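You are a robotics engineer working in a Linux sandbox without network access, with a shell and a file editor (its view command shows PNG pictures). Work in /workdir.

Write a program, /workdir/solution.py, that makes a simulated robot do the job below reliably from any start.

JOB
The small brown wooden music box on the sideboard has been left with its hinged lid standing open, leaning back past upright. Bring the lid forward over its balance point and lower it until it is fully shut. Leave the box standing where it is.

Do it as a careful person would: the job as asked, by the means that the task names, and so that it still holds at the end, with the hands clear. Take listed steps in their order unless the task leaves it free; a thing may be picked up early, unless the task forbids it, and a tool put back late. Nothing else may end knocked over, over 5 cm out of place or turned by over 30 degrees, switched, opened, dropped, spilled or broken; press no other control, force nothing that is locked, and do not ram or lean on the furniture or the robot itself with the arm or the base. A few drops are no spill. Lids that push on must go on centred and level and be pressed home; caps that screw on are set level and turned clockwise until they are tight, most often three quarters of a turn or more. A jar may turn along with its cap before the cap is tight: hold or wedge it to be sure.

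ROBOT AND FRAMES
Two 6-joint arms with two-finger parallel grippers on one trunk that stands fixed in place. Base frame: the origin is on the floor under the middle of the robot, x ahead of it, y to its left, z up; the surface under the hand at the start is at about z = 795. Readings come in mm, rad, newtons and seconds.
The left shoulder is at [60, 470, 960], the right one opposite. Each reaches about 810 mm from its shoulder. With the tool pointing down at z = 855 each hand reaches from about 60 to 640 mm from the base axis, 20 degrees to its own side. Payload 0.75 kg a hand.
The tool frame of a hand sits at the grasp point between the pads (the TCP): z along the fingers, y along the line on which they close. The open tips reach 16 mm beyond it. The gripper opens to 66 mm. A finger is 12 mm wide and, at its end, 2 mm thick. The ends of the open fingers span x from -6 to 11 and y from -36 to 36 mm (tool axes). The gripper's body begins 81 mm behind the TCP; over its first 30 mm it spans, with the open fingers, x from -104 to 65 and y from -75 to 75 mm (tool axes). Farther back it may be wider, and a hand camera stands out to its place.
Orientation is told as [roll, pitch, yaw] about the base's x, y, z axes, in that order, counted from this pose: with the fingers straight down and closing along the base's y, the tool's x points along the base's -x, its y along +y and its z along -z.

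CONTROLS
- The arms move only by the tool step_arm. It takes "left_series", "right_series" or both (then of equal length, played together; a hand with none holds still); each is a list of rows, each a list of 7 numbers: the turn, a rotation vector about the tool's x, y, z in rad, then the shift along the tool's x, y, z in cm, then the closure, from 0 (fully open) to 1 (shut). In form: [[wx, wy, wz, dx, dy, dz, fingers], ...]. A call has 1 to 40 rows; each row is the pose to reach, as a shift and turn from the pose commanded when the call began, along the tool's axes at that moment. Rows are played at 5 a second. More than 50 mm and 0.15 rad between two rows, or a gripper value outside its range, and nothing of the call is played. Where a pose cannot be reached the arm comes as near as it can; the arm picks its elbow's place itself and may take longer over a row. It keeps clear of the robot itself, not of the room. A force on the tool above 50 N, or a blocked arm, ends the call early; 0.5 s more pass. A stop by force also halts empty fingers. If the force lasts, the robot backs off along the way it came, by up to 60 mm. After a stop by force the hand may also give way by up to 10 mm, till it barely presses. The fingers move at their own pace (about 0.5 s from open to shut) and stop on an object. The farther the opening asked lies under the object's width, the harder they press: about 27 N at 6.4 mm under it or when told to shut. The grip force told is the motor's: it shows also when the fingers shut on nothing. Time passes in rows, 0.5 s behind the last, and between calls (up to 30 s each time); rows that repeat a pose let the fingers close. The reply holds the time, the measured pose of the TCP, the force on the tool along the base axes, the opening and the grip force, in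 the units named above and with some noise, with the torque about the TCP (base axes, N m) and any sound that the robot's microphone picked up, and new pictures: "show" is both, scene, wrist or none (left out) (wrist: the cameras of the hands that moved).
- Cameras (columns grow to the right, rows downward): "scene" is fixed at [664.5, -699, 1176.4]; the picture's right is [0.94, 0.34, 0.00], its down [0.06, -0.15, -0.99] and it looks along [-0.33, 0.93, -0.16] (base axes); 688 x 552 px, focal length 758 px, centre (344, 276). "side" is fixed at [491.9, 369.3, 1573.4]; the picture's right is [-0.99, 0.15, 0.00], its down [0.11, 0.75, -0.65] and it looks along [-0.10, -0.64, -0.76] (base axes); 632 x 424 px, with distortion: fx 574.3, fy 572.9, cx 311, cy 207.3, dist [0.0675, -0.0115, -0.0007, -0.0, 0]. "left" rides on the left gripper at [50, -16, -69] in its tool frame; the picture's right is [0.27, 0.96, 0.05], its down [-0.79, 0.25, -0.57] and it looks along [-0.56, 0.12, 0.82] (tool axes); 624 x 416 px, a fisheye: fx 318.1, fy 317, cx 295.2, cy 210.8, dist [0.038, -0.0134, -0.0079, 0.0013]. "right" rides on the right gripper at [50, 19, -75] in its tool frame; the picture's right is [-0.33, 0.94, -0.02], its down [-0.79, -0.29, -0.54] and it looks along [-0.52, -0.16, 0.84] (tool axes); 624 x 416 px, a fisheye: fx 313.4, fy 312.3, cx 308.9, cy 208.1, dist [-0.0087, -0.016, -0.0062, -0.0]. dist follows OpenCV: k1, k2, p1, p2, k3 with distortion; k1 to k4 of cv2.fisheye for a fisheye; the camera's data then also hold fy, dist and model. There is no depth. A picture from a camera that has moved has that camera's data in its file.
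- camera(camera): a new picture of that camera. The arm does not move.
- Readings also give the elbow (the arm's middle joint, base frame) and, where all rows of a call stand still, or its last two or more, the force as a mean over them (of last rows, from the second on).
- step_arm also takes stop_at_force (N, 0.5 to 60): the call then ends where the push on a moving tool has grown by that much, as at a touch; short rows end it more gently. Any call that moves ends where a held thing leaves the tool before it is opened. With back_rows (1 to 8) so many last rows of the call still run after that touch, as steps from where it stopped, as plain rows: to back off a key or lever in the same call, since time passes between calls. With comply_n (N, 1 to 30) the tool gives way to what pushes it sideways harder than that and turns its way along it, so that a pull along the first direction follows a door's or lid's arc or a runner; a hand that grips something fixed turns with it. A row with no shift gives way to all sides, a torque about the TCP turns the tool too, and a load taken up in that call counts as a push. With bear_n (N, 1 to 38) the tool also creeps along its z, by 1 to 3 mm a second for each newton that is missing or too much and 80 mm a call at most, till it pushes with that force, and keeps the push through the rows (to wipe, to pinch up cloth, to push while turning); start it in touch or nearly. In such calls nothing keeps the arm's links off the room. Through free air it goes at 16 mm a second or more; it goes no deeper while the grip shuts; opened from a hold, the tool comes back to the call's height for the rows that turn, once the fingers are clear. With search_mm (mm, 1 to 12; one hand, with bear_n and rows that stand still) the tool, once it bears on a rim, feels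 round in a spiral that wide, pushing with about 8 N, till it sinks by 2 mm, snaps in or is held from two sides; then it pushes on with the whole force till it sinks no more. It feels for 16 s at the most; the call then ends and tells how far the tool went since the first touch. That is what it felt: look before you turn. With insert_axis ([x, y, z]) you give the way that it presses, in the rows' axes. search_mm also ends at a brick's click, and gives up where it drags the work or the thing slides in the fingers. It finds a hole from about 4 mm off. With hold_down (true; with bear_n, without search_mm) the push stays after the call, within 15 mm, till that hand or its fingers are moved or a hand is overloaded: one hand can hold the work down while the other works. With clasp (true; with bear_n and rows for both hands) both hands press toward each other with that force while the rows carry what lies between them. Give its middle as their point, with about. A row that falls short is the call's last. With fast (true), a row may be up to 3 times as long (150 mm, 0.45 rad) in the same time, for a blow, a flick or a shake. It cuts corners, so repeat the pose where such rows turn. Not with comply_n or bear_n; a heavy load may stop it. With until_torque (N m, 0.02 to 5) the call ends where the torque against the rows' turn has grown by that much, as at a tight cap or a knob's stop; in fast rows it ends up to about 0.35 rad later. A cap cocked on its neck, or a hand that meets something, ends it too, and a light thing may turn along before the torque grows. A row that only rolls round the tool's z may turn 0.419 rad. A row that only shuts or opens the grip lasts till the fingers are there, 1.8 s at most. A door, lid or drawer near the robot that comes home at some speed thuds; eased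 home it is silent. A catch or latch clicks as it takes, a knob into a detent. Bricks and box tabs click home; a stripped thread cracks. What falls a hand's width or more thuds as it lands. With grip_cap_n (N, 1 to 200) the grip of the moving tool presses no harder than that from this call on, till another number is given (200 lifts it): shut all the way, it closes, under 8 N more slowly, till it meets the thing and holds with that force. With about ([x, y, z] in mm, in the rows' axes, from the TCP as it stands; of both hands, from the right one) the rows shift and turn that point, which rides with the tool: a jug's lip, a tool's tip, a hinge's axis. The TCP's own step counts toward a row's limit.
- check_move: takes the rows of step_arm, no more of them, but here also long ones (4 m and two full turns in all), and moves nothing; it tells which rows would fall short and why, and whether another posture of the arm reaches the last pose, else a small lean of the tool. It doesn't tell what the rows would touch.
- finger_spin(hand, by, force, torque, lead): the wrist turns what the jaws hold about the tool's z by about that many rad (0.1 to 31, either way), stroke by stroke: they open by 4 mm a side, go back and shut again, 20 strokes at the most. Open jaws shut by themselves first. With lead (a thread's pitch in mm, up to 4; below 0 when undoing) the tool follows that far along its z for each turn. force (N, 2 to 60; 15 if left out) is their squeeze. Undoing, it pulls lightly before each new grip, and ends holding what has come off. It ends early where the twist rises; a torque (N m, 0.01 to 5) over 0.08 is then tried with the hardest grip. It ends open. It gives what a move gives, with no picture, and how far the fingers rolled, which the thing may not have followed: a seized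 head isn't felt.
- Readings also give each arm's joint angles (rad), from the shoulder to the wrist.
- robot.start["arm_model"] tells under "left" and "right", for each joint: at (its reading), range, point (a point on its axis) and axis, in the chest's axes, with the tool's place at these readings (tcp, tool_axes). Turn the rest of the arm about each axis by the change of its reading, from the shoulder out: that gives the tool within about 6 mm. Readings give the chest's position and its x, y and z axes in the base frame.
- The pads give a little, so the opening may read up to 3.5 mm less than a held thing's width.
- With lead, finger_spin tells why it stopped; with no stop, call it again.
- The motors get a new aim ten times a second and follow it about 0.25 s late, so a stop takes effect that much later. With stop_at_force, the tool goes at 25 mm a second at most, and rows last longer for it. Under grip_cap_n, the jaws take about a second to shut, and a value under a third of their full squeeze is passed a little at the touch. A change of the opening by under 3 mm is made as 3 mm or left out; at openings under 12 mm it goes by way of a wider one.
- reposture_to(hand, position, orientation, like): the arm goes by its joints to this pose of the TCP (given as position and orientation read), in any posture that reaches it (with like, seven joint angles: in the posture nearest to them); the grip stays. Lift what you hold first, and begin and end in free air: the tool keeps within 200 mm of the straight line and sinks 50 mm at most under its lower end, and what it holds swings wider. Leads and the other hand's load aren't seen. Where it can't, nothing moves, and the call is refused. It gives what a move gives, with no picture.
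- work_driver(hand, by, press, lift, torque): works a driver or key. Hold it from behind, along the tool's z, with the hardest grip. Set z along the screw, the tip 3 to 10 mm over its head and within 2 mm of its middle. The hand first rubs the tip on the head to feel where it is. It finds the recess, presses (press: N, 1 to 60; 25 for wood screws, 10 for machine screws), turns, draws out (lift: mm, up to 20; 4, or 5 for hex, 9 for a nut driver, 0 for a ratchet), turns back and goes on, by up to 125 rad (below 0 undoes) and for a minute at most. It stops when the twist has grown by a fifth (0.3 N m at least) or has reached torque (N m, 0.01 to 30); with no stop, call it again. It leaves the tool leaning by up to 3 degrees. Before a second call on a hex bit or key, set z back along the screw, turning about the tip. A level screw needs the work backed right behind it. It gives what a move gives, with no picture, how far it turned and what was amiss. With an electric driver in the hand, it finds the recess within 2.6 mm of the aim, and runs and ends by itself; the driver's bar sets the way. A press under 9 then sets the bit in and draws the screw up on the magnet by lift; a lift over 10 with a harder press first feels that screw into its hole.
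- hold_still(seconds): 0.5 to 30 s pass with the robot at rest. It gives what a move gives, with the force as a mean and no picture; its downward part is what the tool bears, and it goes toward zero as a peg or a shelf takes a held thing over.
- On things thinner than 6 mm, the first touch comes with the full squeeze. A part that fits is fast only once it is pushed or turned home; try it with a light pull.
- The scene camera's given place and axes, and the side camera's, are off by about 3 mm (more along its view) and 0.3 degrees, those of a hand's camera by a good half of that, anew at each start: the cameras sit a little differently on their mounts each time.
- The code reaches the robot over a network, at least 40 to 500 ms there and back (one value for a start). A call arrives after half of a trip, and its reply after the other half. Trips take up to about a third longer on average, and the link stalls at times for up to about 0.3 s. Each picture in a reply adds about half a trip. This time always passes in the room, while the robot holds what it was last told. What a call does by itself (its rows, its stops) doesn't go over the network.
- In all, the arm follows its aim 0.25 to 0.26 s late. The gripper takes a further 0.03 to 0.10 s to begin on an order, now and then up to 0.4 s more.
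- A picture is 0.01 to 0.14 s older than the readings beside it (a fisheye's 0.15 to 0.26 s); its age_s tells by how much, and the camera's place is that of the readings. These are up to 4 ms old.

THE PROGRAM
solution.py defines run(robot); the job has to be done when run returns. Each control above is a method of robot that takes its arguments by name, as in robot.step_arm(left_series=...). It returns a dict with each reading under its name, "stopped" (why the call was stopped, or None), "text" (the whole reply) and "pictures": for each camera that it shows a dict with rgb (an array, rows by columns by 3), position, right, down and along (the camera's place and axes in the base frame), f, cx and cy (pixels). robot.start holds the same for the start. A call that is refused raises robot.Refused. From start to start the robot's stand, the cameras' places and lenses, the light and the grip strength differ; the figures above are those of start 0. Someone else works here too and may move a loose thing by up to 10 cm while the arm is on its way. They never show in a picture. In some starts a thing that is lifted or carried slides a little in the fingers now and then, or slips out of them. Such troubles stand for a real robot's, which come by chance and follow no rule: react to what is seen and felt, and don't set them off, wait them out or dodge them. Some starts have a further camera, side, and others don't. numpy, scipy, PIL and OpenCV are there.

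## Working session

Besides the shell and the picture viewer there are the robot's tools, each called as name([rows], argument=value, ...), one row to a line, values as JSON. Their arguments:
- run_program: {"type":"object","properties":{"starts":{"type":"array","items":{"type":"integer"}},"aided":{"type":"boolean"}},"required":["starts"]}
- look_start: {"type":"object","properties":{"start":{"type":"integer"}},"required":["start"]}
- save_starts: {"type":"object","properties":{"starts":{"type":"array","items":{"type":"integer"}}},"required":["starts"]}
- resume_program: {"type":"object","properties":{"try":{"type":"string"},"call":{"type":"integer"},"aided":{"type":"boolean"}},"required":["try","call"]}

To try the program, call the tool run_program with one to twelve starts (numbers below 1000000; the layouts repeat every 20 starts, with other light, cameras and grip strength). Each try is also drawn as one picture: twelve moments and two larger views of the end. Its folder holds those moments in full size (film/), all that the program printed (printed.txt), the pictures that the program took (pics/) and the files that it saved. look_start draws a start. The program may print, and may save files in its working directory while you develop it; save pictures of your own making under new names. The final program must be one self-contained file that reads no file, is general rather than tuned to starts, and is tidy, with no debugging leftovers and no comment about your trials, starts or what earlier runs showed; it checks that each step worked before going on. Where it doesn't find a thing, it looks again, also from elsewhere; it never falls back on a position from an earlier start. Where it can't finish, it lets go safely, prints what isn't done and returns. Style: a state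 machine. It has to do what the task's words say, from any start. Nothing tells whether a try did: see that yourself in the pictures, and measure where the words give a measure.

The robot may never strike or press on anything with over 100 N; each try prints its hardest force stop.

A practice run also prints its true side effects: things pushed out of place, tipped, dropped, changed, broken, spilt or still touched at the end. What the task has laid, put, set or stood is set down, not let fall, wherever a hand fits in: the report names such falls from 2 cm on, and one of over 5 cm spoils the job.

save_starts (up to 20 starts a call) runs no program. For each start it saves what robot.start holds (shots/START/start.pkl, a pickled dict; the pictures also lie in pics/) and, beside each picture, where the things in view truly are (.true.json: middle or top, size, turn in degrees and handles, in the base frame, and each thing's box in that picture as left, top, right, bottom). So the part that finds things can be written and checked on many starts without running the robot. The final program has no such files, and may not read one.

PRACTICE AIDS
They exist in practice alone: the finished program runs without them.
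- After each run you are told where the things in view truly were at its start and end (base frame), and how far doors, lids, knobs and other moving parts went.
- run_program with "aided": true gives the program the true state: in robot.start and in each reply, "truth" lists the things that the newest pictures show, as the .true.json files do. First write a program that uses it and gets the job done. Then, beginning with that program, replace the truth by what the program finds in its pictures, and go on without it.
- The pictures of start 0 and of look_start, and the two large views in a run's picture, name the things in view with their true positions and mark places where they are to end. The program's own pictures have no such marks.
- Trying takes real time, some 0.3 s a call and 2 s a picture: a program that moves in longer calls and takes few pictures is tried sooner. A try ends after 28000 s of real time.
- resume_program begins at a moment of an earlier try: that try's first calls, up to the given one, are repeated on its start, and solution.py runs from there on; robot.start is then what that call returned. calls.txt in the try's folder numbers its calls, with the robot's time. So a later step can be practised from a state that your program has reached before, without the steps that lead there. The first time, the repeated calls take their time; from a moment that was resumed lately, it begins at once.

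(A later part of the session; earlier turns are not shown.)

run_program(starts=[120,121,122,124,125,126,128,131,132,134,136,139], aided=true)

```text
start 120: the program ran to its end; ended at 80 s after 67 calls; force stops 0; side effects: none; picture: runs/006_start120/film.png
truly, at the start (base frame, mm): music box lid middle [566.0, -66.0, 927.0], turned to 100.0 degrees (shut 0.0, open 100.0); music box crank middle [491.0, -143.0, 824.0], turned to 0.0 degrees (shut 0.0, open 360.0); music box drum middle [525.0, -51.0, 847.0], turned to 0.0 degrees (shut 0.0, open 360.0); music box middle [509.0, -45.0, 835.0], turned -111.0 degrees; east sideboard drawer middle [466.0, -100.0, 677.0], slid to 0.0 (shut 0.0, open 297.0); framed print middle [620.0, 316.0, 901.0], turned -59.0 degrees
truly, at the end (base frame, mm): music box lid middle [505.0, -43.0, 882.0], turned to -0.0 degrees (shut 0.0, open 100.0); music box crank middle [491.0, -143.0, 824.0], turned to -0.0 degrees (shut 0.0, open 360.0); framed print middle [620.0, 316.0, 901.0], turned -59.0 degrees; music box middle [509.0, -45.0, 835.0], turned -111.0 degrees
truly, parts that move: music box lid turns from 0 (shut) to 100 (open) degrees: 100 at the start, -0 to 100 on the way, -0 at the end; music box crank turns from 0 (shut) to 360 (open) degrees: 0 at the start, 0 to 0 on the way, -0 at the end; music box drum turns from 0 (shut) to 360 (open) degrees: 0 at the start, 0 to 0 on the way, 0 at the end; east sideboard drawer slides from 0 (shut) to 297 (open) mm: 0 at the start, 0 to 0 on the way, 0 at the end
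LOOK survey 100.0 [509.0, -45.0, 835.0] -111.0
LOOK hover 100.0 [509.0, -45.0, 835.0] -111.0
LOOK hook 100.0 [509.0, -45.0, 835.0] -111.0
LOOK press -0.0 [509.0, -45.0, 835.0] -111.0
LOOK lifted -0.0 [509.0, -45.0, 835.0] -111.0
LOOK end -0.0 [509.0, -45.0, 835.0] -111.0

start 121: the program ran to its end; ended at 89 s after 64 calls; force stops 0; side effects: none; picture: runs/006_start121/film.png
truly, at the start (base frame, mm): music box lid middle [539.0, 40.0, 846.0], turned to 100.0 degrees (shut 0.0, open 100.0); music box crank middle [469.0, -32.0, 751.0], turned to 0.0 degrees (shut 0.0, open 360.0); music box drum middle [500.0, 54.0, 772.0], turned to 0.0 degrees (shut 0.0, open 360.0); music box middle [485.0, 60.0, 762.0], turned -110.0 degrees; framed print middle [523.0, 405.0, 821.0], turned -47.0 degrees; east sideboard drawer middle [449.0, 4.0, 618.0], slid to 0.0 (shut 0.0, open 270.0)
truly, at the end (base frame, mm): music box lid middle [481.0, 61.0, 804.0], turned to -0.0 degrees (shut 0.0, open 100.0); framed print middle [523.0, 405.0, 821.0], turned -47.0 degrees; music box crank middle [469.0, -32.0, 751.0], turned to -0.0 degrees (shut 0.0, open 360.0); music box middle [485.0, 60.0, 762.0], turned -110.0 degrees
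truly, parts that move: music box lid turns from 0 (shut) to 100 (open) degrees: 100 at the start, -0 to 100 on the way, -0 at the end; music box crank turns from 0 (shut) to 360 (open) degrees: 0 at the start, 0 to 0 on the way, -0 at the end; music box drum turns from 0 (shut) to 360 (open) degrees: 0 at the start, 0 to 0 on the way, -0 at the end; east sideboard drawer slides from 0 (shut) to 270 (open) mm: 0 at the start, 0 to 0 on the way, 0 at the end
LOOK survey 100.0 [485.0, 60.0, 762.0] -110.0
LOOK hover 100.0 [485.0, 60.0, 762.0] -110.0
LOOK hook 100.0 [485.0, 60.0, 762.0] -110.0
LOOK press -0.0 [485.0, 60.0, 762.0] -110.0
LOOK lifted -0.0 [485.0, 60.0, 762.0] -110.0
LOOK end -0.0 [485.0, 60.0, 762.0] -110.0

start 122: the program ran to its end; ended at 92 s after 62 calls; force stops 0; side effects: none; picture: runs/006_start122/film.png
truly, at the start (base frame, mm): music box lid middle [485.0, -51.0, 944.0], turned to 100.0 degrees (shut 0.0, open 100.0); music box crank middle [372.0, -67.0, 838.0], turned to -0.0 degrees (shut 0.0, open 360.0); music box drum middle [461.0, -12.0, 862.0], turned to 0.0 degrees (shut 0.0, open 360.0); music box middle [451.0, 3.0, 850.0], turned -148.0 degrees; east sideboard drawer middle [421.0, -44.0, 692.0], slid to 0.0 (shut 0.0, open 299.0); juice bottle middle [671.0, 139.0, 941.0], turned 30.0 degrees; framed print middle [581.0, 358.0, 917.0], turned -114.0 degrees
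truly, at the end (base frame, mm): music box lid middle [449.0, 8.0, 897.0], turned to -0.0 degrees (shut 0.0, open 100.0); music box crank middle [372.0, -66.0, 838.0], turned to 0.0 degrees (shut 0.0, open 360.0); music box middle [451.0, 4.0, 850.0], turned -148.0 degrees; framed print middle [581.0, 358.0, 917.0], turned -114.0 degrees; juice bottle middle [671.0, 139.0, 941.0], turned 30.0 degrees
truly, parts that move: music box lid turns from 0 (shut) to 100 (open) degrees: 100 at the start, -0 to 100 on the way, -0 at the end; music box crank turns from 0 (shut) to 360 (open) degrees: -0 at the start, -0 to -0 on the way, 0 at the end; music box drum turns from 0 (shut) to 360 (open) degrees: 0 at the start, 0 to 0 on the way, -0 at the end; east sideboard drawer slides from 0 (shut) to 299 (open) mm: 0 at the start, 0 to 0 on the way, 0 at the end
LOOK survey 100.0 [451.0, 3.0, 850.0] -148.0
LOOK hover 100.0 [451.0, 3.0, 850.0] -148.0
LOOK hook 100.0 [451.0, 3.0, 850.0] -148.0
LOOK press -0.0 [451.0, 4.0, 850.0] -148.0
LOOK lifted -0.0 [451.0, 4.0, 850.0] -148.0
LOOK end -0.0 [451.0, 4.0, 850.0] -148.0

start 124: the program ran to its end; ended at 82 s after 64 calls; force stops 0; side effects: none; picture: runs/006_start124/film.png
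truly, at the start (base frame, mm): music box lid middle [491.0, -43.0, 847.0], turned to 93.0 degrees (shut 0.0, open 100.0); music box drum middle [461.0, -27.0, 773.0], turned to 0.0 degrees (shut 0.0, open 360.0); music box middle [447.0, -19.0, 763.0], turned -118.0 degrees; framed print middle [538.0, 297.0, 822.0], turned -50.0 degrees; music box crank middle [419.0, -105.0, 753.0], turned to -0.0 degrees (shut 0.0, open 360.0); east sideboard drawer middle [413.0, -72.0, 620.0], slid to 0.0 (shut 0.0, open 268.0); lid middle [614.0, -309.0, 821.0], turned 110.0 degrees
truly, at the end (base frame, mm): music box lid middle [444.0, -17.0, 805.0], turned to -0.0 degrees (shut 0.0, open 100.0); framed print middle [538.0, 297.0, 822.0], turned -50.0 degrees; music box crank middle [419.0, -105.0, 753.0], turned to 0.0 degrees (shut 0.0, open 360.0); music box middle [447.0, -19.0, 763.0], turned -118.0 degrees; lid middle [614.0, -309.0, 821.0], turned 110.0 degrees
truly, parts that move: music box lid turns from 0 (shut) to 100 (open) degrees: 93 at the start, -0 to 93 on the way, -0 at the end; music box drum turns from 0 (shut) to 360 (open) degrees: 0 at the start, 0 to 0 on the way, -0 at the end; music box crank turns from 0 (shut) to 360 (open) degrees: -0 at the start, -0 to -0 on the way, 0 at the end; east sideboard drawer slides from 0 (shut) to 268 (open) mm: 0 at the start, 0 to 0 on the way, 0 at the end
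LOOK survey 93.0 [447.0, -19.0, 763.0] -118.0
LOOK hover 93.0 [447.0, -19.0, 763.0] -118.0
LOOK hook 93.0 [447.0, -19.0, 763.0] -118.0
LOOK press -0.0 [447.0, -19.0, 763.0] -118.0
LOOK lifted -0.0 [447.0, -19.0, 763.0] -118.0
LOOK end -0.0 [447.0, -19.0, 763.0] -118.0

start 125: the program ran to its end; ended at 74 s after 61 calls; force stops 0; side effects: none; picture: runs/006_start125/film.png
truly, at the start (base frame, mm): music box lid middle [510.0, 60.0, 836.0], turned to 100.0 degrees (shut 0.0, open 100.0); framed print middle [510.0, 349.0, 814.0], turned -79.0 degrees; music box drum middle [480.0, 36.0, 765.0], turned to 0.0 degrees (shut 0.0, open 360.0); music box middle [467.0, 26.0, 755.0], turned -52.0 degrees; music box crank middle [534.0, -33.0, 745.0], turned to 0.0 degrees (shut 0.0, open 360.0); preserve jar lid middle [646.0, -262.0, 806.0], turned 78.0 degrees; east sideboard drawer middle [438.0, -28.0, 615.0], slid to 0.0 (shut 0.0, open 266.0)
truly, at the end (base frame, mm): music box lid middle [464.0, 24.0, 796.0], turned to -0.0 degrees (shut 0.0, open 100.0); framed print middle [510.0, 349.0, 814.0], turned -79.0 degrees; music box middle [467.0, 26.0, 755.0], turned -52.0 degrees; music box crank middle [534.0, -33.0, 745.0], turned to -0.0 degrees (shut 0.0, open 360.0); preserve jar lid middle [646.0, -262.0, 806.0], turned 78.0 degrees
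truly, parts that move: music box lid turns from 0 (shut) to 100 (open) degrees: 100 at the start, -0 to 100 on the way, -0 at the end; music box drum turns from 0 (shut) to 360 (open) degrees: 0 at the start, 0 to 0 on the way, 0 at the end; music box crank turns from 0 (shut) to 360 (open) degrees: 0 at the start, 0 to 0 on the way, -0 at the end; east sideboard drawer slides from 0 (shut) to 266 (open) mm: 0 at the start, 0 to 0 on the way, 0 at the end; east gable window catch turns from 0 (shut) to 90 (open) degrees: -0 at the start, -0 to -0 on the way, -0 at the end
LOOK survey 100.0 [467.0, 26.0, 755.0] -52.0
LOOK hover 100.0 [467.0, 26.0, 755.0] -52.0
LOOK hook 100.0 [467.0, 26.0, 755.0] -52.0
LOOK press -0.0 [467.0, 26.0, 755.0] -52.0
LOOK lifted -0.0 [467.0, 26.0, 755.0] -52.0
LOOK end -0.0 [467.0, 26.0, 755.0] -52.0

start 126: the program ran to its end; ended at 91 s after 62 calls; force stops 0; side effects: none; picture: runs/006_start126/film.png
truly, at the start (base frame, mm): music box lid middle [543.0, -40.0, 908.0], turned to 100.0 degrees (shut 0.0, open 100.0); music box drum middle [510.0, -11.0, 829.0], turned to 0.0 degrees (shut 0.0, open 360.0); music box middle [497.0, 1.0, 819.0], turned -131.0 degrees; music box crank middle [444.0, -86.0, 807.0], turned to 0.0 degrees (shut 0.0, open 360.0); framed print middle [571.0, 357.0, 884.0], turned -137.0 degrees; preserve jar lid middle [674.0, 162.0, 896.0], turned 142.0 degrees; preserve jar middle [674.0, 162.0, 841.0], turned 142.0 degrees; east sideboard drawer middle [454.0, -41.0, 668.0], slid to 0.0 (shut 0.0, open 288.0)
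truly, at the end (base frame, mm): music box lid middle [496.0, 6.0, 862.0], turned to -0.0 degrees (shut 0.0, open 100.0); music box crank middle [446.0, -84.0, 807.0], turned to -0.0 degrees (shut 0.0, open 360.0); preserve jar lid middle [655.0, -158.0, 896.0], turned 48.0 degrees; framed print middle [571.0, 357.0, 884.0], turned -137.0 degrees; music box middle [499.0, 3.0, 819.0], turned -131.0 degrees; preserve jar lid middle [674.0, 162.0, 896.0], turned 142.0 degrees; preserve jar middle [655.0, -158.0, 841.0], turned 48.0 degrees; preserve jar middle [674.0, 162.0, 841.0], turned 142.0 degrees
truly, parts that move: music box lid turns from 0 (shut) to 100 (open) degrees: 100 at the start, -0 to 100 on the way, -0 at the end; music box drum turns from 0 (shut) to 360 (open) degrees: 0 at the start, 0 to 0 on the way, -0 at the end; music box crank turns from 0 (shut) to 360 (open) degrees: 0 at the start, 0 to 0 on the way, -0 at the end; east sideboard drawer slides from 0 (shut) to 288 (open) mm: 0 at the start, 0 to 0 on the way, 0 at the end
LOOK survey 100.0 [497.0, 1.0, 819.0] -131.0
LOOK hover 100.0 [497.0, 1.0, 819.0] -131.0
LOOK hook 100.0 [497.0, 1.0, 819.0] -131.0
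t 61.6 p [426.9  -0.9 886.8] err [ 2.6 -2.2 -4.9] [-1.1 -0.2 -0.1] F [2.3, 3.5, 5.6] gap 66.0 0.1 lid 0.1 [497.0, 1.0, 819.0] ['heard: thud']
LOOK press -0.0 [499.0, 3.0, 819.0] -131.0
LOOK lifted -0.0 [499.0, 3.0, 819.0] -131.0
LOOK end -0.0 [499.0, 3.0, 819.0] -131.0

start 128: the program ran to its end; ended at 75 s after 61 calls; force stops 0; side effects: none; picture: runs/006_start128/film.png
truly, at the start (base frame, mm): music box lid middle [540.0, 91.0, 905.0], turned to 100.0 degrees (shut 0.0, open 100.0); music box drum middle [511.0, 59.0, 825.0], turned to 0.0 degrees (shut 0.0, open 360.0); music box middle [499.0, 47.0, 814.0], turned -43.0 degrees; music box crank middle [582.0, -8.0, 802.0], turned to 0.0 degrees (shut 0.0, open 360.0); preserve jar lid middle [665.0, -153.0, 889.0], turned 2.0 degrees; preserve jar middle [665.0, -153.0, 833.0], turned 2.0 degrees; preserve jar lid middle [678.0, 158.0, 889.0], turned 92.0 degrees; east sideboard drawer middle [465.0, 5.0, 658.0], slid to 0.0 (shut 0.0, open 291.0); framed print middle [550.0, 439.0, 877.0], turned -123.0 degrees; preserve jar middle [678.0, 158.0, 833.0], turned 92.0 degrees
truly, at the end (base frame, mm): music box lid middle [496.0, 43.0, 860.0], turned to -0.0 degrees (shut 0.0, open 100.0); preserve jar lid middle [665.0, -153.0, 889.0], turned 2.0 degrees; music box middle [499.0, 47.0, 814.0], turned -43.0 degrees; framed print middle [550.0, 439.0, 877.0], turned -123.0 degrees; preserve jar lid middle [678.0, 158.0, 889.0], turned 92.0 degrees; music box crank middle [582.0, -8.0, 802.0], turned to 0.0 degrees (shut 0.0, open 360.0); preserve jar middle [665.0, -153.0, 833.0], turned 2.0 degrees
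truly, parts that move: music box lid turns from 0 (shut) to 100 (open) degrees: 100 at the start, -0 to 100 on the way, -0 at the end; music box drum turns from 0 (shut) to 360 (open) degrees: 0 at the start, 0 to 0 on the way, -0 at the end; music box crank turns from 0 (shut) to 360 (open) degrees: 0 at the start, 0 to 0 on the way, 0 at the end; east sideboard drawer slides from 0 (shut) to 291 (open) mm: 0 at the start, 0 to 0 on the way, 0 at the end
LOOK survey 100.0 [499.0, 47.0, 814.0] -43.0
LOOK hover 100.0 [499.0, 47.0, 814.0] -43.0
LOOK hook 100.0 [499.0, 47.0, 814.0] -43.0
t 58.0 p [430.5  38.3 879.7] err [ 1.  -1.1  7.8] [-0.6 -0.3  0.1] F [4.6, -5.7, 6.4] gap 66.0 0.0 lid 0.1 [499.0, 47.0, 814.0] ['heard: thud']
LOOK press -0.0 [499.0, 47.0, 814.0] -43.0
LOOK lifted -0.0 [499.0, 47.0, 814.0] -43.0
LOOK end -0.0 [499.0, 47.0, 814.0] -43.0

start 131: the program ran to its end; ended at 107 s after 67 calls; force stops 0; side effects: none; picture: runs/006_start131/film.png
truly, at the start (base frame, mm): music box lid middle [537.0, 41.0, 942.0], turned to 92.5 degrees (shut 0.0, open 100.0); music box drum middle [505.0, 21.0, 860.0], turned to 0.0 degrees (shut 0.0, open 360.0); music box middle [490.0, 12.0, 849.0], turned -58.0 degrees; music box crank middle [557.0, -63.0, 838.0], turned to -0.0 degrees (shut 0.0, open 360.0); dye jar lid middle [643.0, -199.0, 927.0], turned -38.0 degrees
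truly, at the end (base frame, mm): music box lid middle [488.0, 7.0, 895.0], turned to -0.0 degrees (shut 0.0, open 100.0); dye jar lid middle [643.0, -199.0, 927.0], turned -38.0 degrees; framed print middle [602.0, 373.0, 916.0], turned -96.0 degrees; preserve jar lid middle [640.0, 217.0, 907.0], turned 151.0 degrees; music box middle [492.0, 10.0, 849.0], turned -58.0 degrees; music box crank middle [559.0, -65.0, 838.0], turned to -0.0 degrees (shut 0.0, open 360.0); preserve jar middle [640.0, 217.0, 860.0], turned 151.0 degrees; dye jar middle [643.0, -199.0, 871.0], turned -38.0 degrees
truly, parts that move: music box lid turns from 0 (shut) to 100 (open) degrees: 92.5 at the start, -0 to 92.5 on the way, -0 at the end; music box drum turns from 0 (shut) to 360 (open) degrees: 0 at the start, 0 to 0 on the way, 0 at the end; music box crank turns from 0 (shut) to 360 (open) degrees: -0 at the start, -0 to -0 on the way, -0 at the end; east sideboard drawer slides from 0 (shut) to 299 (open) mm: 0 at the start, 0 to 0 on the way, 0 at the end
LOOK survey 92.5 [490.0, 12.0, 849.0] -58.0
LOOK hover 92.5 [490.0, 12.0, 849.0] -58.0
LOOK hook 92.5 [490.0, 12.0, 849.0] -58.0
LOOK press -0.0 [493.0, 9.0, 849.0] -58.0
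LOOK lifted -0.0 [492.0, 10.0, 849.0] -58.0
LOOK end -0.0 [492.0, 10.0, 849.0] -58.0

start 132: the program ran to its end; ended at 87 s after 65 calls; force stops 0; side effects: none; picture: runs/006_start132/film.png
truly, at the start (base frame, mm): music box lid middle [506.0, -7.0, 858.0], turned to 93.4 degrees (shut 0.0, open 100.0); music box crank middle [466.0, -97.0, 763.0], turned to -0.0 degrees (shut 0.0, open 360.0); framed print middle [552.0, 339.0, 836.0], turned -131.0 degrees; music box drum middle [471.0, -5.0, 784.0], turned to 0.0 degrees (shut 0.0, open 360.0); music box middle [455.0, -4.0, 774.0], turned -94.0 degrees; preserve jar lid middle [643.0, 195.0, 847.0], turned 61.0 degrees; preserve jar middle [643.0, 195.0, 795.0], turned 61.0 degrees
truly, at the end (base frame, mm): music box lid middle [451.0, -4.0, 815.0], turned to -0.0 degrees (shut 0.0, open 100.0); music box crank middle [466.0, -97.0, 763.0], turned to -0.0 degrees (shut 0.0, open 360.0); framed print middle [552.0, 339.0, 836.0], turned -131.0 degrees; music box middle [455.0, -4.0, 774.0], turned -94.0 degrees; preserve jar lid middle [643.0, 195.0, 847.0], turned 61.0 degrees
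truly, parts that move: music box lid turns from 0 (shut) to 100 (open) degrees: 93.4 at the start, -0 to 93.4 on the way, -0 at the end; music box crank turns from 0 (shut) to 360 (open) degrees: -0 at the start, -0 to -0 on the way, -0 at the end; music box drum turns from 0 (shut) to 360 (open) degrees: 0 at the start, -0.1 to 0 on the way, -0.1 at the end; east sideboard drawer slides from 0 (shut) to 272 (open) mm: 0 at the start, 0 to 0 on the way, 0 at the end
LOOK survey 93.4 [455.0, -4.0, 774.0] -94.0
LOOK hover 93.4 [455.0, -4.0, 774.0] -94.0
LOOK hook 93.4 [455.0, -4.0, 774.0] -94.0
t 69.8 p [400.9 -46.1 837.2] err [2.8 1.3 8.4] [ 0.3 -0.7 -0. ] F [2.5, 3.4, 6.2] gap 65.9 0.0 lid 0.1 [455.0, -4.0, 774.0] ['heard: thud']
LOOK press -0.0 [455.0, -4.0, 774.0] -94.0
LOOK lifted -0.0 [455.0, -4.0, 774.0] -94.0
LOOK end -0.0 [455.0, -4.0, 774.0] -94.0

start 134: the program ran to its end; ended at 97 s after 66 calls; force stops 0; side effects: none; picture: runs/006_start134/film.png
truly, at the start (base frame, mm): music box lid middle [555.0, 57.0, 919.0], turned to 100.0 degrees (shut 0.0, open 100.0); music box drum middle [513.0, 71.0, 838.0], turned to 0.0 degrees (shut 0.0, open 360.0); music box middle [496.0, 77.0, 827.0], turned -109.0 degrees; music box crank middle [479.0, -25.0, 815.0], turned to 0.0 degrees (shut 0.0, open 360.0); framed print middle [581.0, 425.0, 893.0], turned -138.0 degrees; east sideboard drawer middle [472.0, 14.0, 670.0], slid to 0.0 (shut 0.0, open 297.0)
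truly, at the end (base frame, mm): music box lid middle [491.0, 79.0, 872.0], turned to -0.0 degrees (shut 0.0, open 100.0); music box crank middle [479.0, -25.0, 815.0], turned to -0.0 degrees (shut 0.0, open 360.0); music box middle [496.0, 77.0, 827.0], turned -109.0 degrees; framed print middle [581.0, 425.0, 893.0], turned -138.0 degrees
truly, parts that move: music box lid turns from 0 (shut) to 100 (open) degrees: 100 at the start, -0 to 100 on the way, -0 at the end; music box drum turns from 0 (shut) to 360 (open) degrees: 0 at the start, 0 to 0 on the way, 0 at the end; music box crank turns from 0 (shut) to 360 (open) degrees: 0 at the start, 0 to 0 on the way, -0 at the end; east sideboard drawer slides from 0 (shut) to 297 (open) mm: 0 at the start, 0 to 0 on the way, 0 at the end
LOOK survey 100.0 [496.0, 77.0, 827.0] -109.0
LOOK hover 100.0 [496.0, 77.0, 827.0] -109.0
LOOK hook 100.0 [496.0, 77.0, 827.0] -109.0
t 79.8 p [428.9  46.4 891.4] err [ 1.   2.8 10.1] [ 0.8 -0.3  0.2] F [-0.2, -0.3, 5.3] gap 65.9 0.0 lid -0.0 [496.0, 77.0, 827.0] ['heard: thud']
LOOK press -0.0 [496.0, 77.0, 827.0] -109.0
LOOK lifted -0.0 [496.0, 77.0, 827.0] -109.0
LOOK end -0.0 [496.0, 77.0, 827.0] -109.0

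start 136: the program ran to its end; ended at 70 s after 63 calls; force stops 0; side effects: none; picture: runs/006_start136/film.png
truly, at the start (base frame, mm): music box lid middle [540.0, 181.0, 953.0], turned to 100.0 degrees (shut 0.0, open 100.0); music box drum middle [509.0, 147.0, 871.0], turned to 0.0 degrees (shut 0.0, open 360.0); music box middle [497.0, 134.0, 860.0], turned -42.0 degrees; lid middle [642.0, 348.0, 987.0], turned 46.0 degrees; music box crank middle [586.0, 78.0, 848.0], turned to 0.0 degrees (shut 0.0, open 360.0); framed print middle [545.0, 516.0, 929.0], turned -37.0 degrees; coffee jar middle [642.0, 348.0, 909.0], turned 46.0 degrees; east sideboard drawer middle [474.0, 66.0, 701.0], slid to 0.0 (shut 0.0, open 303.0)
truly, at the end (base frame, mm): music box lid middle [494.0, 130.0, 905.0], turned to -0.0 degrees (shut 0.0, open 100.0); lid middle [642.0, 348.0, 987.0], turned 46.0 degrees; framed print middle [545.0, 516.0, 929.0], turned -37.0 degrees; music box middle [498.0, 133.0, 860.0], turned -42.0 degrees; music box crank middle [587.0, 77.0, 848.0], turned to 0.0 degrees (shut 0.0, open 360.0); coffee jar middle [642.0, 348.0, 909.0], turned 46.0 degrees
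truly, parts that move: music box lid turns from 0 (shut) to 100 (open) degrees: 100 at the start, -0 to 100 on the way, -0 at the end; music box drum turns from 0 (shut) to 360 (open) degrees: 0 at the start, 0 to 0 on the way, 0 at the end; music box crank turns from 0 (shut) to 360 (open) degrees: 0 at the start, 0 to 0 on the way, 0 at the end; east sideboard drawer slides from 0 (shut) to 303 (open) mm: 0 at the start, 0 to 0 on the way, 0 at the end
LOOK survey 100.0 [497.0, 134.0, 860.0] -42.0
LOOK hover 100.0 [497.0, 134.0, 860.0] -42.0
LOOK hook 100.0 [497.0, 134.0, 860.0] -42.0
LOOK press -0.0 [498.0, 133.0, 860.0] -42.0
LOOK lifted -0.0 [498.0, 133.0, 860.0] -42.0
LOOK end -0.0 [498.0, 133.0, 860.0] -42.0

start 139: the program ran to its end; ended at 85 s after 61 calls; force stops 0; side effects: none; picture: runs/006_start139/film.png
truly, at the start (base frame, mm): music box lid middle [498.0, -60.0, 826.0], turned to 100.0 degrees (shut 0.0, open 100.0); music box drum middle [465.0, -38.0, 754.0], turned to 0.0 degrees (shut 0.0, open 360.0); music box middle [452.0, -29.0, 745.0], turned -123.0 degrees; music box crank middle [416.0, -112.0, 734.0], turned to 0.0 degrees (shut 0.0, open 360.0); framed print middle [539.0, 278.0, 803.0], turned -106.0 degrees; preserve jar lid middle [588.0, -324.0, 795.0], turned 9.0 degrees; preserve jar middle [588.0, -324.0, 754.0], turned 9.0 degrees
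truly, at the end (base frame, mm): music box lid middle [449.0, -27.0, 785.0], turned to -0.0 degrees (shut 0.0, open 100.0); music box crank middle [416.0, -112.0, 734.0], turned to -0.0 degrees (shut 0.0, open 360.0); framed print middle [539.0, 278.0, 803.0], turned -106.0 degrees; music box middle [452.0, -29.0, 745.0], turned -124.0 degrees; preserve jar lid middle [588.0, -324.0, 795.0], turned 9.0 degrees; preserve jar middle [588.0, -324.0, 754.0], turned 9.0 degrees
truly, parts that move: music box lid turns from 0 (shut) to 100 (open) degrees: 100 at the start, -0 to 100 on the way, -0 at the end; music box drum turns from 0 (shut) to 360 (open) degrees: 0 at the start, 0 to 0 on the way, 0 at the end; music box crank turns from 0 (shut) to 360 (open) degrees: 0 at the start, 0 to 0 on the way, -0 at the end; east sideboard drawer slides from 0 (shut) to 262 (open) mm: 0 at the start, 0 to 0 on the way, 0 at the end
LOOK survey 100.0 [452.0, -29.0, 745.0] -123.0
LOOK hover 100.0 [452.0, -29.0, 745.0] -123.0
LOOK hook 100.0 [452.0, -29.0, 745.0] -123.0
t 64.8 p [389.  -37.7 804.1] err [2.1 1.9 7.4] [ 0.5 -0.4 -0.1] F [5.0, 7.2, 8.2] gap 66.1 0.0 lid -0.0 [452.0, -29.0, 745.0] ['heard: thud']
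LOOK press -0.0 [452.0, -29.0, 745.0] -124.0
LOOK lifted -0.0 [452.0, -29.0, 745.0] -124.0
LOOK end -0.0 [452.0, -29.0, 745.0] -124.0
```

```bash
cd /workdir; for s in 126 128 132 139 131 120; do echo == $s; grep -v miss runs/006_start$s/trace.txt | grep -B13 "LOOK press" | cut -c1-170; done; echo; grep miss runs/006_start132/trace.txt | tr -d '\n'
```

```text
== 126
t 50.2 p [429.5  -0.6 908.9] err [ 2.5 -1.9 -3.7] [-1.  -0.2 -0.2] F [3.9, 4.4, 6.8] gap 66.0 0.2 lid 21.8 [497.0, 1.0, 819.0] []
t 51.8 p [428.7   0.2 899.1] err [ 3.7 -2.1 -4.5] [-1.  -0.1 -0.1] F [4.0, 3.3, 6.2] gap 66.0 0.0 lid 12.5 [497.0, 1.0, 819.0] []
t 54.3 p [427.8  -0.1 895.5] err [ 3.  -2.2 -5.1] [-1.2 -0.1 -0.1] F [4.3, 5.0, 6.2] gap 66.0 0.0 lid 8.8 [497.0, 1.0, 819.0] []
t 56.7 p [427.   -0.6 892.9] err [ 2.4 -2.4 -4.8] [-1.  -0.1 -0.1] F [4.5, 4.2, 7.7] gap 66.0 0.1 lid 6.2 [497.0, 1.0, 819.0] []
t 59.2 p [427.3  -0.4 890.4] err [ 2.9 -2.  -4.3] [-1.  -0.1 -0.1] F [5.1, 5.9, 6.8] gap 66.0 0.2 lid 3.7 [497.0, 1.0, 819.0] []
t 61.6 p [426.9  -0.9 886.8] err [ 2.6 -2.2 -4.9] [-1.1 -0.2 -0.1] F [2.3, 3.5, 5.6] gap 66.0 0.1 lid 0.1 [497.0, 1.0, 819.0] ['heard: thud']
t 64.0 p [427.1  -0.6 886.3] err [ 3.  -1.7 -2.4] [-1.  -0.3 -0.2] F [6.8, 9.9, 11.3] gap 66.0 0.1 lid -0.0 [497.0, 1.0, 819.0] []
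t 66.5 p [427.5  -0.2 886.6] err [ 3.6 -1.1  0.9] [-0.8 -0.6 -0. ] F [4.6, 7.9, 12.3] gap 66.0 0.0 lid -0.0 [497.0, 1.0, 819.0] []
t 68.9 p [428.    0.3 886.5] err [ 4.3 -0.3  3.8] [-0.5 -1.   0. ] F [5.2, 10.7, 14.8] gap 66.0 0.0 lid -0.0 [498.0, 2.0, 819.0] []
t 71.3 p [428.1   0.6 886.5] err [4.6 0.2 6.7] [-0.3 -1.1  0.1] F [5.9, 11.8, 17.6] gap 66.0 0.0 lid -0.0 [498.0, 2.0, 819.0] []
t 73.7 p [428.3   0.8 886.5] err [5.  0.7 9.7] [-0.1 -1.3  0.1] F [5.1, 8.8, 17.6] gap 66.0 0.0 lid -0.0 [498.0, 2.0, 819.0] []
t 76.2 p [428.8   1.7 886.3] err [ 5.7  1.8 12.5] [ 0.2 -1.5  0.3] F [4.9, 8.7, 18.9] gap 66.0 0.0 lid -0.0 [499.0, 2.0, 819.0] []
t 78.6 p [429.1   2.1 886.3] err [ 6.2  2.4 15.5] [ 0.4 -1.8  0.4] F [3.4, 8.7, 20.4] gap 66.0 0.1 lid -0.0 [499.0, 3.0, 819.0] []
LOOK press -0.0 [499.0, 3.0, 819.0] -131.0
== 128
t 39.1 p [440.6  46.3 912.8] err [ 2.4 -0.2  7.9] [-0.6 -0.3  0.2] F [4.9, -5.5, 6.4] gap 66.0 0.0 lid 33.0 [499.0, 47.0, 814.0] []
t 40.4 p [438.1  44.4 909.2] err [2.8 0.7 8.5] [-0.6 -0.3  0.2] F [4.2, -4.3, 7.0] gap 66.0 0.0 lid 28.6 [499.0, 47.0, 814.0] []
t 41.8 p [434.6  40.9 902.3] err [2.1 0.6 7.4] [-0.5 -0.3  0.1] F [1.5, -0.5, 5.5] gap 66.0 0.1 lid 21.3 [499.0, 47.0, 814.0] []
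t 43.1 p [433.3  38.1 898.1] err [2.5 0.2 8.3] [-0.6 -0.3  0.3] F [3.6, -4.4, 5.8] gap 66.0 0.2 lid 16.9 [499.0, 47.0, 814.0] []
t 45.6 p [432.2  37.6 895.1] err [ 1.6 -0.6  8.3] [-0.6 -0.3  0.1] F [4.5, -5.0, 6.1] gap 66.0 0.1 lid 14.1 [499.0, 47.0, 814.0] []
t 48.1 p [431.7  37.5 892.3] err [ 1.3 -0.9  8.4] [-0.7 -0.3  0.1] F [1.4, -1.6, 6.0] gap 66.0 0.1 lid 11.4 [499.0, 47.0, 814.0] []
t 50.6 p [431.6  37.5 888.3] err [ 1.4 -1.2  7.4] [-0.6 -0.3  0.1] F [4.3, -5.0, 7.2] gap 66.0 0.0 lid 8.1 [499.0, 47.0, 814.0] []
t 53.1 p [430.6  38.6 884.4] err [ 0.6 -0.3  6.5] [-0.5 -0.2  0. ] F [2.1, -2.4, 5.4] gap 66.0 0.0 lid 4.7 [499.0, 47.0, 814.0] []
t 55.5 p [431.3  37.9 883.6] err [ 1.5 -1.3  8.7] [-0.7 -0.4  0.1] F [4.3, -4.8, 6.1] gap 66.0 0.1 lid 3.8 [499.0, 47.0, 814.0] []
t 58.0 p [430.5  38.3 879.7] err [ 1.  -1.1  7.8] [-0.6 -0.3  0.1] F [4.6, -5.7, 6.4] gap 66.0 0.0 lid 0.1 [499.0, 47.0, 814.0] ['heard: thud']
t 60.5 p [430.6  38.2 879.4] err [ 1.3 -1.4 10.4] [-0.7 -0.4  0.2] F [1.7, -2.5, 8.9] gap 66.0 0.0 lid -0.0 [499.0, 47.0, 814.0] []
t 62.9 p [431.   38.  878.6] err [ 1.9 -1.9 12.6] [-0.6 -0.7  0.2] F [6.8, -11.8, 16.0] gap 66.0 0.1 lid -0.0 [499.0, 47.0, 814.0] []
t 65.4 p [431.   38.  878.5] err [ 2.1 -2.1 15.5] [-0.8 -0.8  0.3] F [4.2, -9.0, 17.1] gap 66.0 0.0 lid -0.0 [499.0, 47.0, 814.0] []
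LOOK press -0.0 [499.0, 47.0, 814.0] -43.0
== 132
t 47.5 p [402.7 -45.  847.5] err [ 1.2 -1.8 -7.8] [-0.9  0.4 -0.2] F [11.4, 12.0, -2.3] gap 65.9 0.0 lid 9.2 [455.0, -4.0, 774.0] []
t 50.0 p [402.7 -44.9 846.2] err [ 1.6 -1.2 -6.2] [-0.8  0.2 -0.2] F [10.8, 10.6, -0.9] gap 65.9 0.2 lid 8.1 [455.0, -4.0, 774.0] []
t 52.5 p [403.  -44.6 845.9] err [ 2.3 -0.4 -3.5] [-0.6  0.1 -0.1] F [10.4, 10.2, 0.2] gap 65.9 0.2 lid 8.1 [455.0, -4.0, 774.0] []
t 54.9 p [401.8 -45.2 843.8] err [ 1.5 -0.6 -2.7] [-0.5  0.  -0.2] F [10.1, 9.3, 0.9] gap 65.9 0.0 lid 5.9 [455.0, -4.0, 774.0] []
t 57.4 p [401.6 -45.5 842.9] err [ 1.6 -0.4 -0.6] [-0.4 -0.1 -0.1] F [8.8, 8.8, -0.1] gap 65.9 0.1 lid 5.0 [455.0, -4.0, 774.0] []
t 59.9 p [401.4 -45.3 841.8] err [1.8 0.2 1.2] [-0.2 -0.2 -0.1] F [7.1, 7.2, 2.1] gap 65.9 0.0 lid 3.9 [455.0, -4.0, 774.0] []
t 62.4 p [401.3 -45.7 839.8] err [2.1 0.3 2.1] [-0.1 -0.2 -0.3] F [6.7, 6.2, 3.2] gap 65.9 0.1 lid 2.4 [455.0, -4.0, 774.0] []
t 64.8 p [401.7 -45.3 839.8] err [2.8 1.2 5.1] [ 0.1 -0.5 -0.2] F [5.0, 4.9, 3.5] gap 65.9 0.0 lid 2.3 [455.0, -4.0, 774.0] []
t 67.3 p [401.3 -45.4 838.9] err [2.8 1.5 7.1] [ 0.2 -0.6  0. ] F [2.5, 2.6, 5.6] gap 65.9 0.0 lid 1.3 [455.0, -4.0, 774.0] []
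t 69.8 p [400.9 -46.1 837.2] err [2.8 1.3 8.4] [ 0.3 -0.7 -0. ] F [2.5, 3.4, 6.2] gap 65.9 0.0 lid 0.1 [455.0, -4.0, 774.0] ['heard: thud']
t 72.3 p [401.4 -45.4 836.8] err [ 3.7  2.4 10.9] [ 0.6 -1.  -0. ] F [4.3, 3.5, 10.2] gap 65.9 0.0 lid -0.0 [455.0, -4.0, 774.0] []
t 74.7 p [401.6 -45.4 836.5] err [ 4.2  2.9 13.5] [ 0.8 -1.1 -0.1] F [1.9, 1.8, 11.1] gap 65.5 0.0 lid -0.0 [455.0, -4.0, 774.0] []
t 77.2 p [402.2 -44.9 836.4] err [ 5.2  3.9 16.4] [ 1.1 -1.3 -0.1] F [3.3, 2.2, 13.6] gap 65.5 0.1 lid -0.0 [455.0, -4.0, 774.0] []
LOOK press -0.0 [455.0, -4.0, 774.0] -94.0
== 139
t 44.3 p [399.5 -39.4 838.6] err [ 0.9  0.  -1.9] [-0.3  0.3 -0.1] F [6.9, 9.1, 1.7] gap 66.1 0.1 lid 34.9 [452.0, -29.0, 745.0] []
t 45.9 p [398.  -38.  836.2] err [2.1 0.2 3. ] [ 0.1 -0.  -0.1] F [4.8, 5.4, 3.1] gap 66.1 0.1 lid 31.8 [452.0, -29.0, 745.0] []
t 47.5 p [394.4 -35.3 831.9] err [2.2 1.3 7.9] [ 0.5 -0.4 -0.2] F [3.4, 0.7, 5.9] gap 66.1 0.1 lid 26.3 [452.0, -29.0, 745.0] []
t 49.1 p [392.3 -33.8 821.6] err [2.7 2.3 7.4] [ 0.6 -0.3 -0.2] F [2.3, 3.3, 5.3] gap 66.1 0.2 lid 16.9 [452.0, -29.0, 745.0] []
t 51.7 p [391.7 -34.6 819.2] err [2.5 2.  8. ] [ 0.6 -0.3 -0.2] F [0.9, 1.5, 6.2] gap 66.1 0.0 lid 14.7 [452.0, -29.0, 745.0] []
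t 54.3 p [391.6 -34.9 816.2] err [2.9 2.3 7.9] [ 0.6 -0.3 -0.2] F [3.1, 3.0, 5.8] gap 66.1 0.0 lid 11.7 [452.0, -29.0, 745.0] []
t 56.9 p [389.7 -36.1 812.8] err [1.4 1.7 7.4] [ 0.5 -0.2 -0.2] F [3.5, 3.7, 4.7] gap 66.1 0.0 lid 8.3 [452.0, -29.0, 745.0] []
t 59.5 p [389.9 -35.9 810.2] err [2.1 2.5 7.7] [ 0.6 -0.3 -0.2] F [2.7, 3.2, 4.9] gap 66.1 0.1 lid 5.9 [452.0, -29.0, 745.0] []
t 62.2 p [389.  -36.9 807.3] err [1.6 2.1 7.7] [ 0.6 -0.3 -0.2] F [2.5, 3.5, 4.4] gap 66.1 0.1 lid 2.9 [452.0, -29.0, 745.0] []
t 64.8 p [389.  -37.7 804.1] err [2.1 1.9 7.4] [ 0.5 -0.4 -0.1] F [5.0, 7.2, 8.2] gap 66.1 0.0 lid -0.0 [452.0, -29.0, 745.0] ['heard: thud']
t 67.4 p [389.1 -37.6 804. ] err [ 2.6  2.5 10.2] [ 0.6 -0.5 -0.2] F [3.3, 5.6, 11.1] gap 66.1 0.0 lid -0.0 [452.0, -29.0, 745.0] []
t 70.0 p [389.2 -37.5 803.8] err [ 3.2  3.2 12.9] [ 0.7 -0.6 -0.4] F [3.9, 5.8, 15.3] gap 66.1 0.1 lid -0.0 [452.0, -29.0, 745.0] []
t 72.6 p [389.2 -37.5 803.8] err [ 3.6  3.8 15.8] [ 0.8 -0.8 -0.4] F [2.4, 3.8, 17.2] gap 66.1 0.1 lid -0.0 [452.0, -29.0, 745.0] []
LOOK press -0.0 [452.0, -29.0, 745.0] -124.0
== 131
t 63.4 p [420.2  25.5 921.2] err [  0.9   3.2 -12.8] [ 1.7  0.1 -0.3] F [6.5, -7.4, 4.3] gap 65.9 0.1 lid 6.6 [490.0, 12.0, 849.0] []
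t 65.9 p [420.4  25.3 920.7] err [  1.2   2.9 -10.3] [ 1.6  0.  -0.3] F [4.8, -5.3, 5.1] gap 65.9 0.0 lid 5.9 [490.0, 12.0, 849.0] []
t 68.4 p [420.   25.7 919.1] err [ 0.9  3.2 -8.9] [ 1.5 -0.1 -0.2] F [5.7, -4.9, 4.9] gap 65.9 0.0 lid 4.7 [490.0, 12.0, 849.0] []
t 70.9 p [420.4  25.2 918.4] err [ 1.4  2.6 -6.6] [ 1.3 -0.2 -0.2] F [4.2, -4.2, 5.2] gap 65.9 0.0 lid 4.0 [490.0, 12.0, 849.0] []
t 73.3 p [420.4  25.2 917. ] err [ 1.5  2.4 -5. ] [ 1.2 -0.3 -0.2] F [1.9, -2.8, 5.8] gap 65.9 0.1 lid 3.2 [490.0, 12.0, 849.0] []
t 75.8 p [420.   25.5 914.6] err [ 1.2  2.6 -4.4] [ 1.2 -0.3 -0.2] F [2.8, -2.6, 7.3] gap 65.9 0.0 lid 1.1 [490.0, 12.0, 849.0] []
t 78.3 p [420.1  25.4 913.2] err [ 1.4  2.4 -2.8] [ 1.1 -0.4 -0.2] F [2.2, -2.4, 8.9] gap 65.9 0.1 lid -0.0 [490.0, 12.0, 849.0] []
t 80.8 p [420.7  25.  912.9] err [ 2.1  1.9 -0.1] [ 0.9 -0.7 -0.3] F [3.3, -3.6, 11.8] gap 65.9 0.0 lid -0.0 [491.0, 12.0, 849.0] []
t 83.3 p [421.4  24.6 912.8] err [2.9 1.3 2.8] [ 0.7 -1.1 -0.2] F [3.5, -5.1, 13.4] gap 65.9 0.1 lid -0.0 [491.0, 11.0, 849.0] []
t 85.8 p [421.8  24.3 912.7] err [3.4 0.9 5.7] [ 0.5 -1.3 -0.3] F [3.4, -4.5, 16.3] gap 65.9 0.0 lid -0.0 [491.0, 11.0, 849.0] []
t 88.3 p [422.4  23.8 912.5] err [4.1 0.3 8.5] [ 0.3 -1.6 -0.4] F [4.6, -5.3, 17.1] gap 65.9 0.0 lid -0.0 [492.0, 10.0, 849.0] []
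t 90.8 p [422.9  23.4 912.5] err [ 4.7 -0.2 11.5] [ 0.1 -1.9 -0.5] F [2.3, -3.9, 18.3] gap 65.9 0.1 lid -0.0 [492.0, 10.0, 849.0] []
t 93.2 p [423.1  23.2 912.2] err [ 5.  -0.5 14.2] [-0.2 -2.2 -0.5] F [3.6, -4.9, 20.4] gap 65.9 0.1 lid -0.0 [493.0, 9.0, 849.0] []
LOOK press -0.0 [493.0, 9.0, 849.0] -58.0
== 120
t 45.3 p [444.3 -70.6 915. ] err [ 1.  -0.3 -7.9] [-0.6  0.7  0. ] F [12.3, 11.1, 0.5] gap 66.1 0.0 lid 9.6 [509.0, -45.0, 835.0] []
t 47.7 p [443.5 -71.1 913.4] err [ 0.4 -0.7 -6.5] [-0.5  0.7  0. ] F [11.7, 10.1, 0.6] gap 66.1 0.1 lid 8.0 [509.0, -45.0, 835.0] []
t 50.0 p [443.8 -71.2 912.4] err [ 0.8 -0.6 -4.5] [-0.3  0.6  0.1] F [10.3, 8.9, 1.5] gap 66.1 0.1 lid 7.1 [509.0, -45.0, 835.0] []
t 52.4 p [443.6 -71.  911.1] err [ 0.8 -0.2 -2.8] [-0.2  0.4  0. ] F [10.5, 9.1, 1.7] gap 66.1 0.0 lid 6.2 [509.0, -45.0, 835.0] []
t 54.7 p [443.5 -71.  909.6] err [ 0.8 -0.1 -1.3] [-0.   0.2  0.1] F [6.6, 6.9, 2.0] gap 66.1 0.0 lid 4.7 [509.0, -45.0, 835.0] []
t 57.0 p [443.4 -71.  909.1] err [0.9 0.1 1.1] [0.1 0.1 0.1] F [7.7, 6.4, 2.7] gap 66.1 0.2 lid 4.2 [509.0, -45.0, 835.0] []
t 59.4 p [443.5 -70.9 907.8] err [1.1 0.3 2.8] [ 0.2 -0.1  0.1] F [6.5, 4.6, 4.2] gap 66.1 0.1 lid 3.1 [509.0, -45.0, 835.0] []
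t 61.7 p [443.4 -71.3 906.4] err [1.2 0.1 4.4] [ 0.3 -0.2  0.1] F [2.0, 1.2, 5.8] gap 66.1 0.1 lid 1.8 [509.0, -45.0, 835.0] []
t 64.1 p [444.1 -70.6 906.6] err [2.  1.  7.6] [ 0.6 -0.4  0.2] F [2.6, 2.6, 6.8] gap 66.1 0.0 lid 1.8 [509.0, -45.0, 835.0] []
t 66.4 p [443.5 -70.8 904.3] err [1.6 0.9 8.3] [ 0.6 -0.4  0.2] F [2.7, 2.8, 6.6] gap 66.1 0.0 lid -0.0 [509.0, -45.0, 835.0] []
t 68.8 p [444.2 -70.1 904. ] err [ 2.4  1.8 11. ] [ 0.8 -0.8  0.1] F [2.6, 3.4, 9.5] gap 65.9 0.0 lid -0.0 [509.0, -45.0, 835.0] []
t 71.1 p [444.6 -69.5 903.8] err [ 3.   2.5 13.8] [ 1.1 -1.1  0.2] F [0.5, 0.8, 11.1] gap 65.9 0.0 lid -0.0 [509.0, -45.0, 835.0] []
t 73.5 p [445.4 -68.9 903.6] err [ 3.9  3.3 16.6] [ 1.4 -1.4  0.2] F [4.0, 3.3, 13.2] gap 65.7 0.1 lid -0.0 [509.0, -45.0, 835.0] []
LOOK press -0.0 [509.0, -45.0, 835.0] -111.0

   miss [-2.4 -0.9  2.1]   miss [1.3 1.6 8. ]   miss [-0.7  0.2  0.1]   miss [ 1.7 -1.8 -8.1]   miss [ -2.6  -1.9 -17.9]   miss [-0.9 -1.7 -9.6]   miss [2.3 2.2 1.3]   miss [-0.2 -0.2  0.8]   miss [ 0.7 -0.2  1.4]   miss [ 0.8 -0.9  1.2]   miss [-1.1 -0.2  0.4]   miss [ 0.8 -0.2  0.5]   miss [ 0.1  0.2 -0.1]   miss [-0.8  0.4 -0.4]   miss [ 0.5 -0.2  0.1]   miss [-0.5  0.5  0.2]   miss [ 0.2 -0.1  0.5]   miss [ 0.6 -0.4  0.3]   miss [-0.4  0.1  0.2]   miss [ 0.1 -0.1  1.4]   miss [ 0.3 -0.   1.4]   miss [-0.6  0.2  1.7]
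```

```bash
cd /workdir; cat > dev/data.py <<'E'
import pickle,glob,json,numpy as np
def truth_params(T):
    l=T['music box lid'];b=T['music box']
    W,D,H=b['size']
    return np.array([*l['pivot'],np.radians(b['yaw']+90),W,D,H,np.radians(l['now'])])
def starts():
    for f in sorted(glob.glob('/workdir/shots/*/start.pkl'),key=lambda f:int(f.split('/')[-2])):
        i=f.split('/')[-2];s=pickle.load(open(f,'rb'));T={}
        for g in glob.glob(f'/workdir/shots/{i}/pics/*.true.json'):
            for t in json.load(open(g))['things']: T[t['name']]=t
        yield dict(name=i,tag='start',pictures=s['pictures'],reading=s,true=truth_params(T))
def looks(tags,pat='runs/00[46]_*'):
    for f in sorted(glob.glob('/workdir/'+pat+'/looks.pkl')):
        for l in pickle.load(open(f,'rb'))['looks']:
            if l['tag'] in tags: yield dict(l,name=f.split('/')[-2][4:],true=truth_params(l['truth']))
E
cat > dev/col.py <<'E'
import sys;sys.path.insert(0,'dev')
from data import *
import cv2
def red(rgb):
    im=cv2.GaussianBlur(rgb.astype(np.float32),(0,0),.7)
    mx,mn=im.max(2),im.min(2)
    pale=(mn>.7*mx)&(mn>90)&(mx<250)
    w=np.median(im[pale]/mx[pale][:,None],0);im=im/w*w.mean()
    r,g,b=im.transpose(2,0,1)
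    return (r-g)/(r+g+20)
rows=[]
for l in list(looks(['survey']))[::2]:
    row=[]
    for c,p in l['pictures'].items():
        if c=='side': continue
        a=cv2.resize(p['rgb'],(333,240));m=cv2.applyColorMap(np.clip(red(p['rgb'])*255/.5,0,255).astype(np.uint8),cv2.COLORMAP_JET)[...,::-1]
        row+=[a,cv2.resize(m,(333,240))]
    rows.append(np.hstack(row))
cv2.imwrite('/tmp/m.png',np.vstack(rows)[...,::-1])
E
python3 dev/col.py
```

```text
(no output)
```

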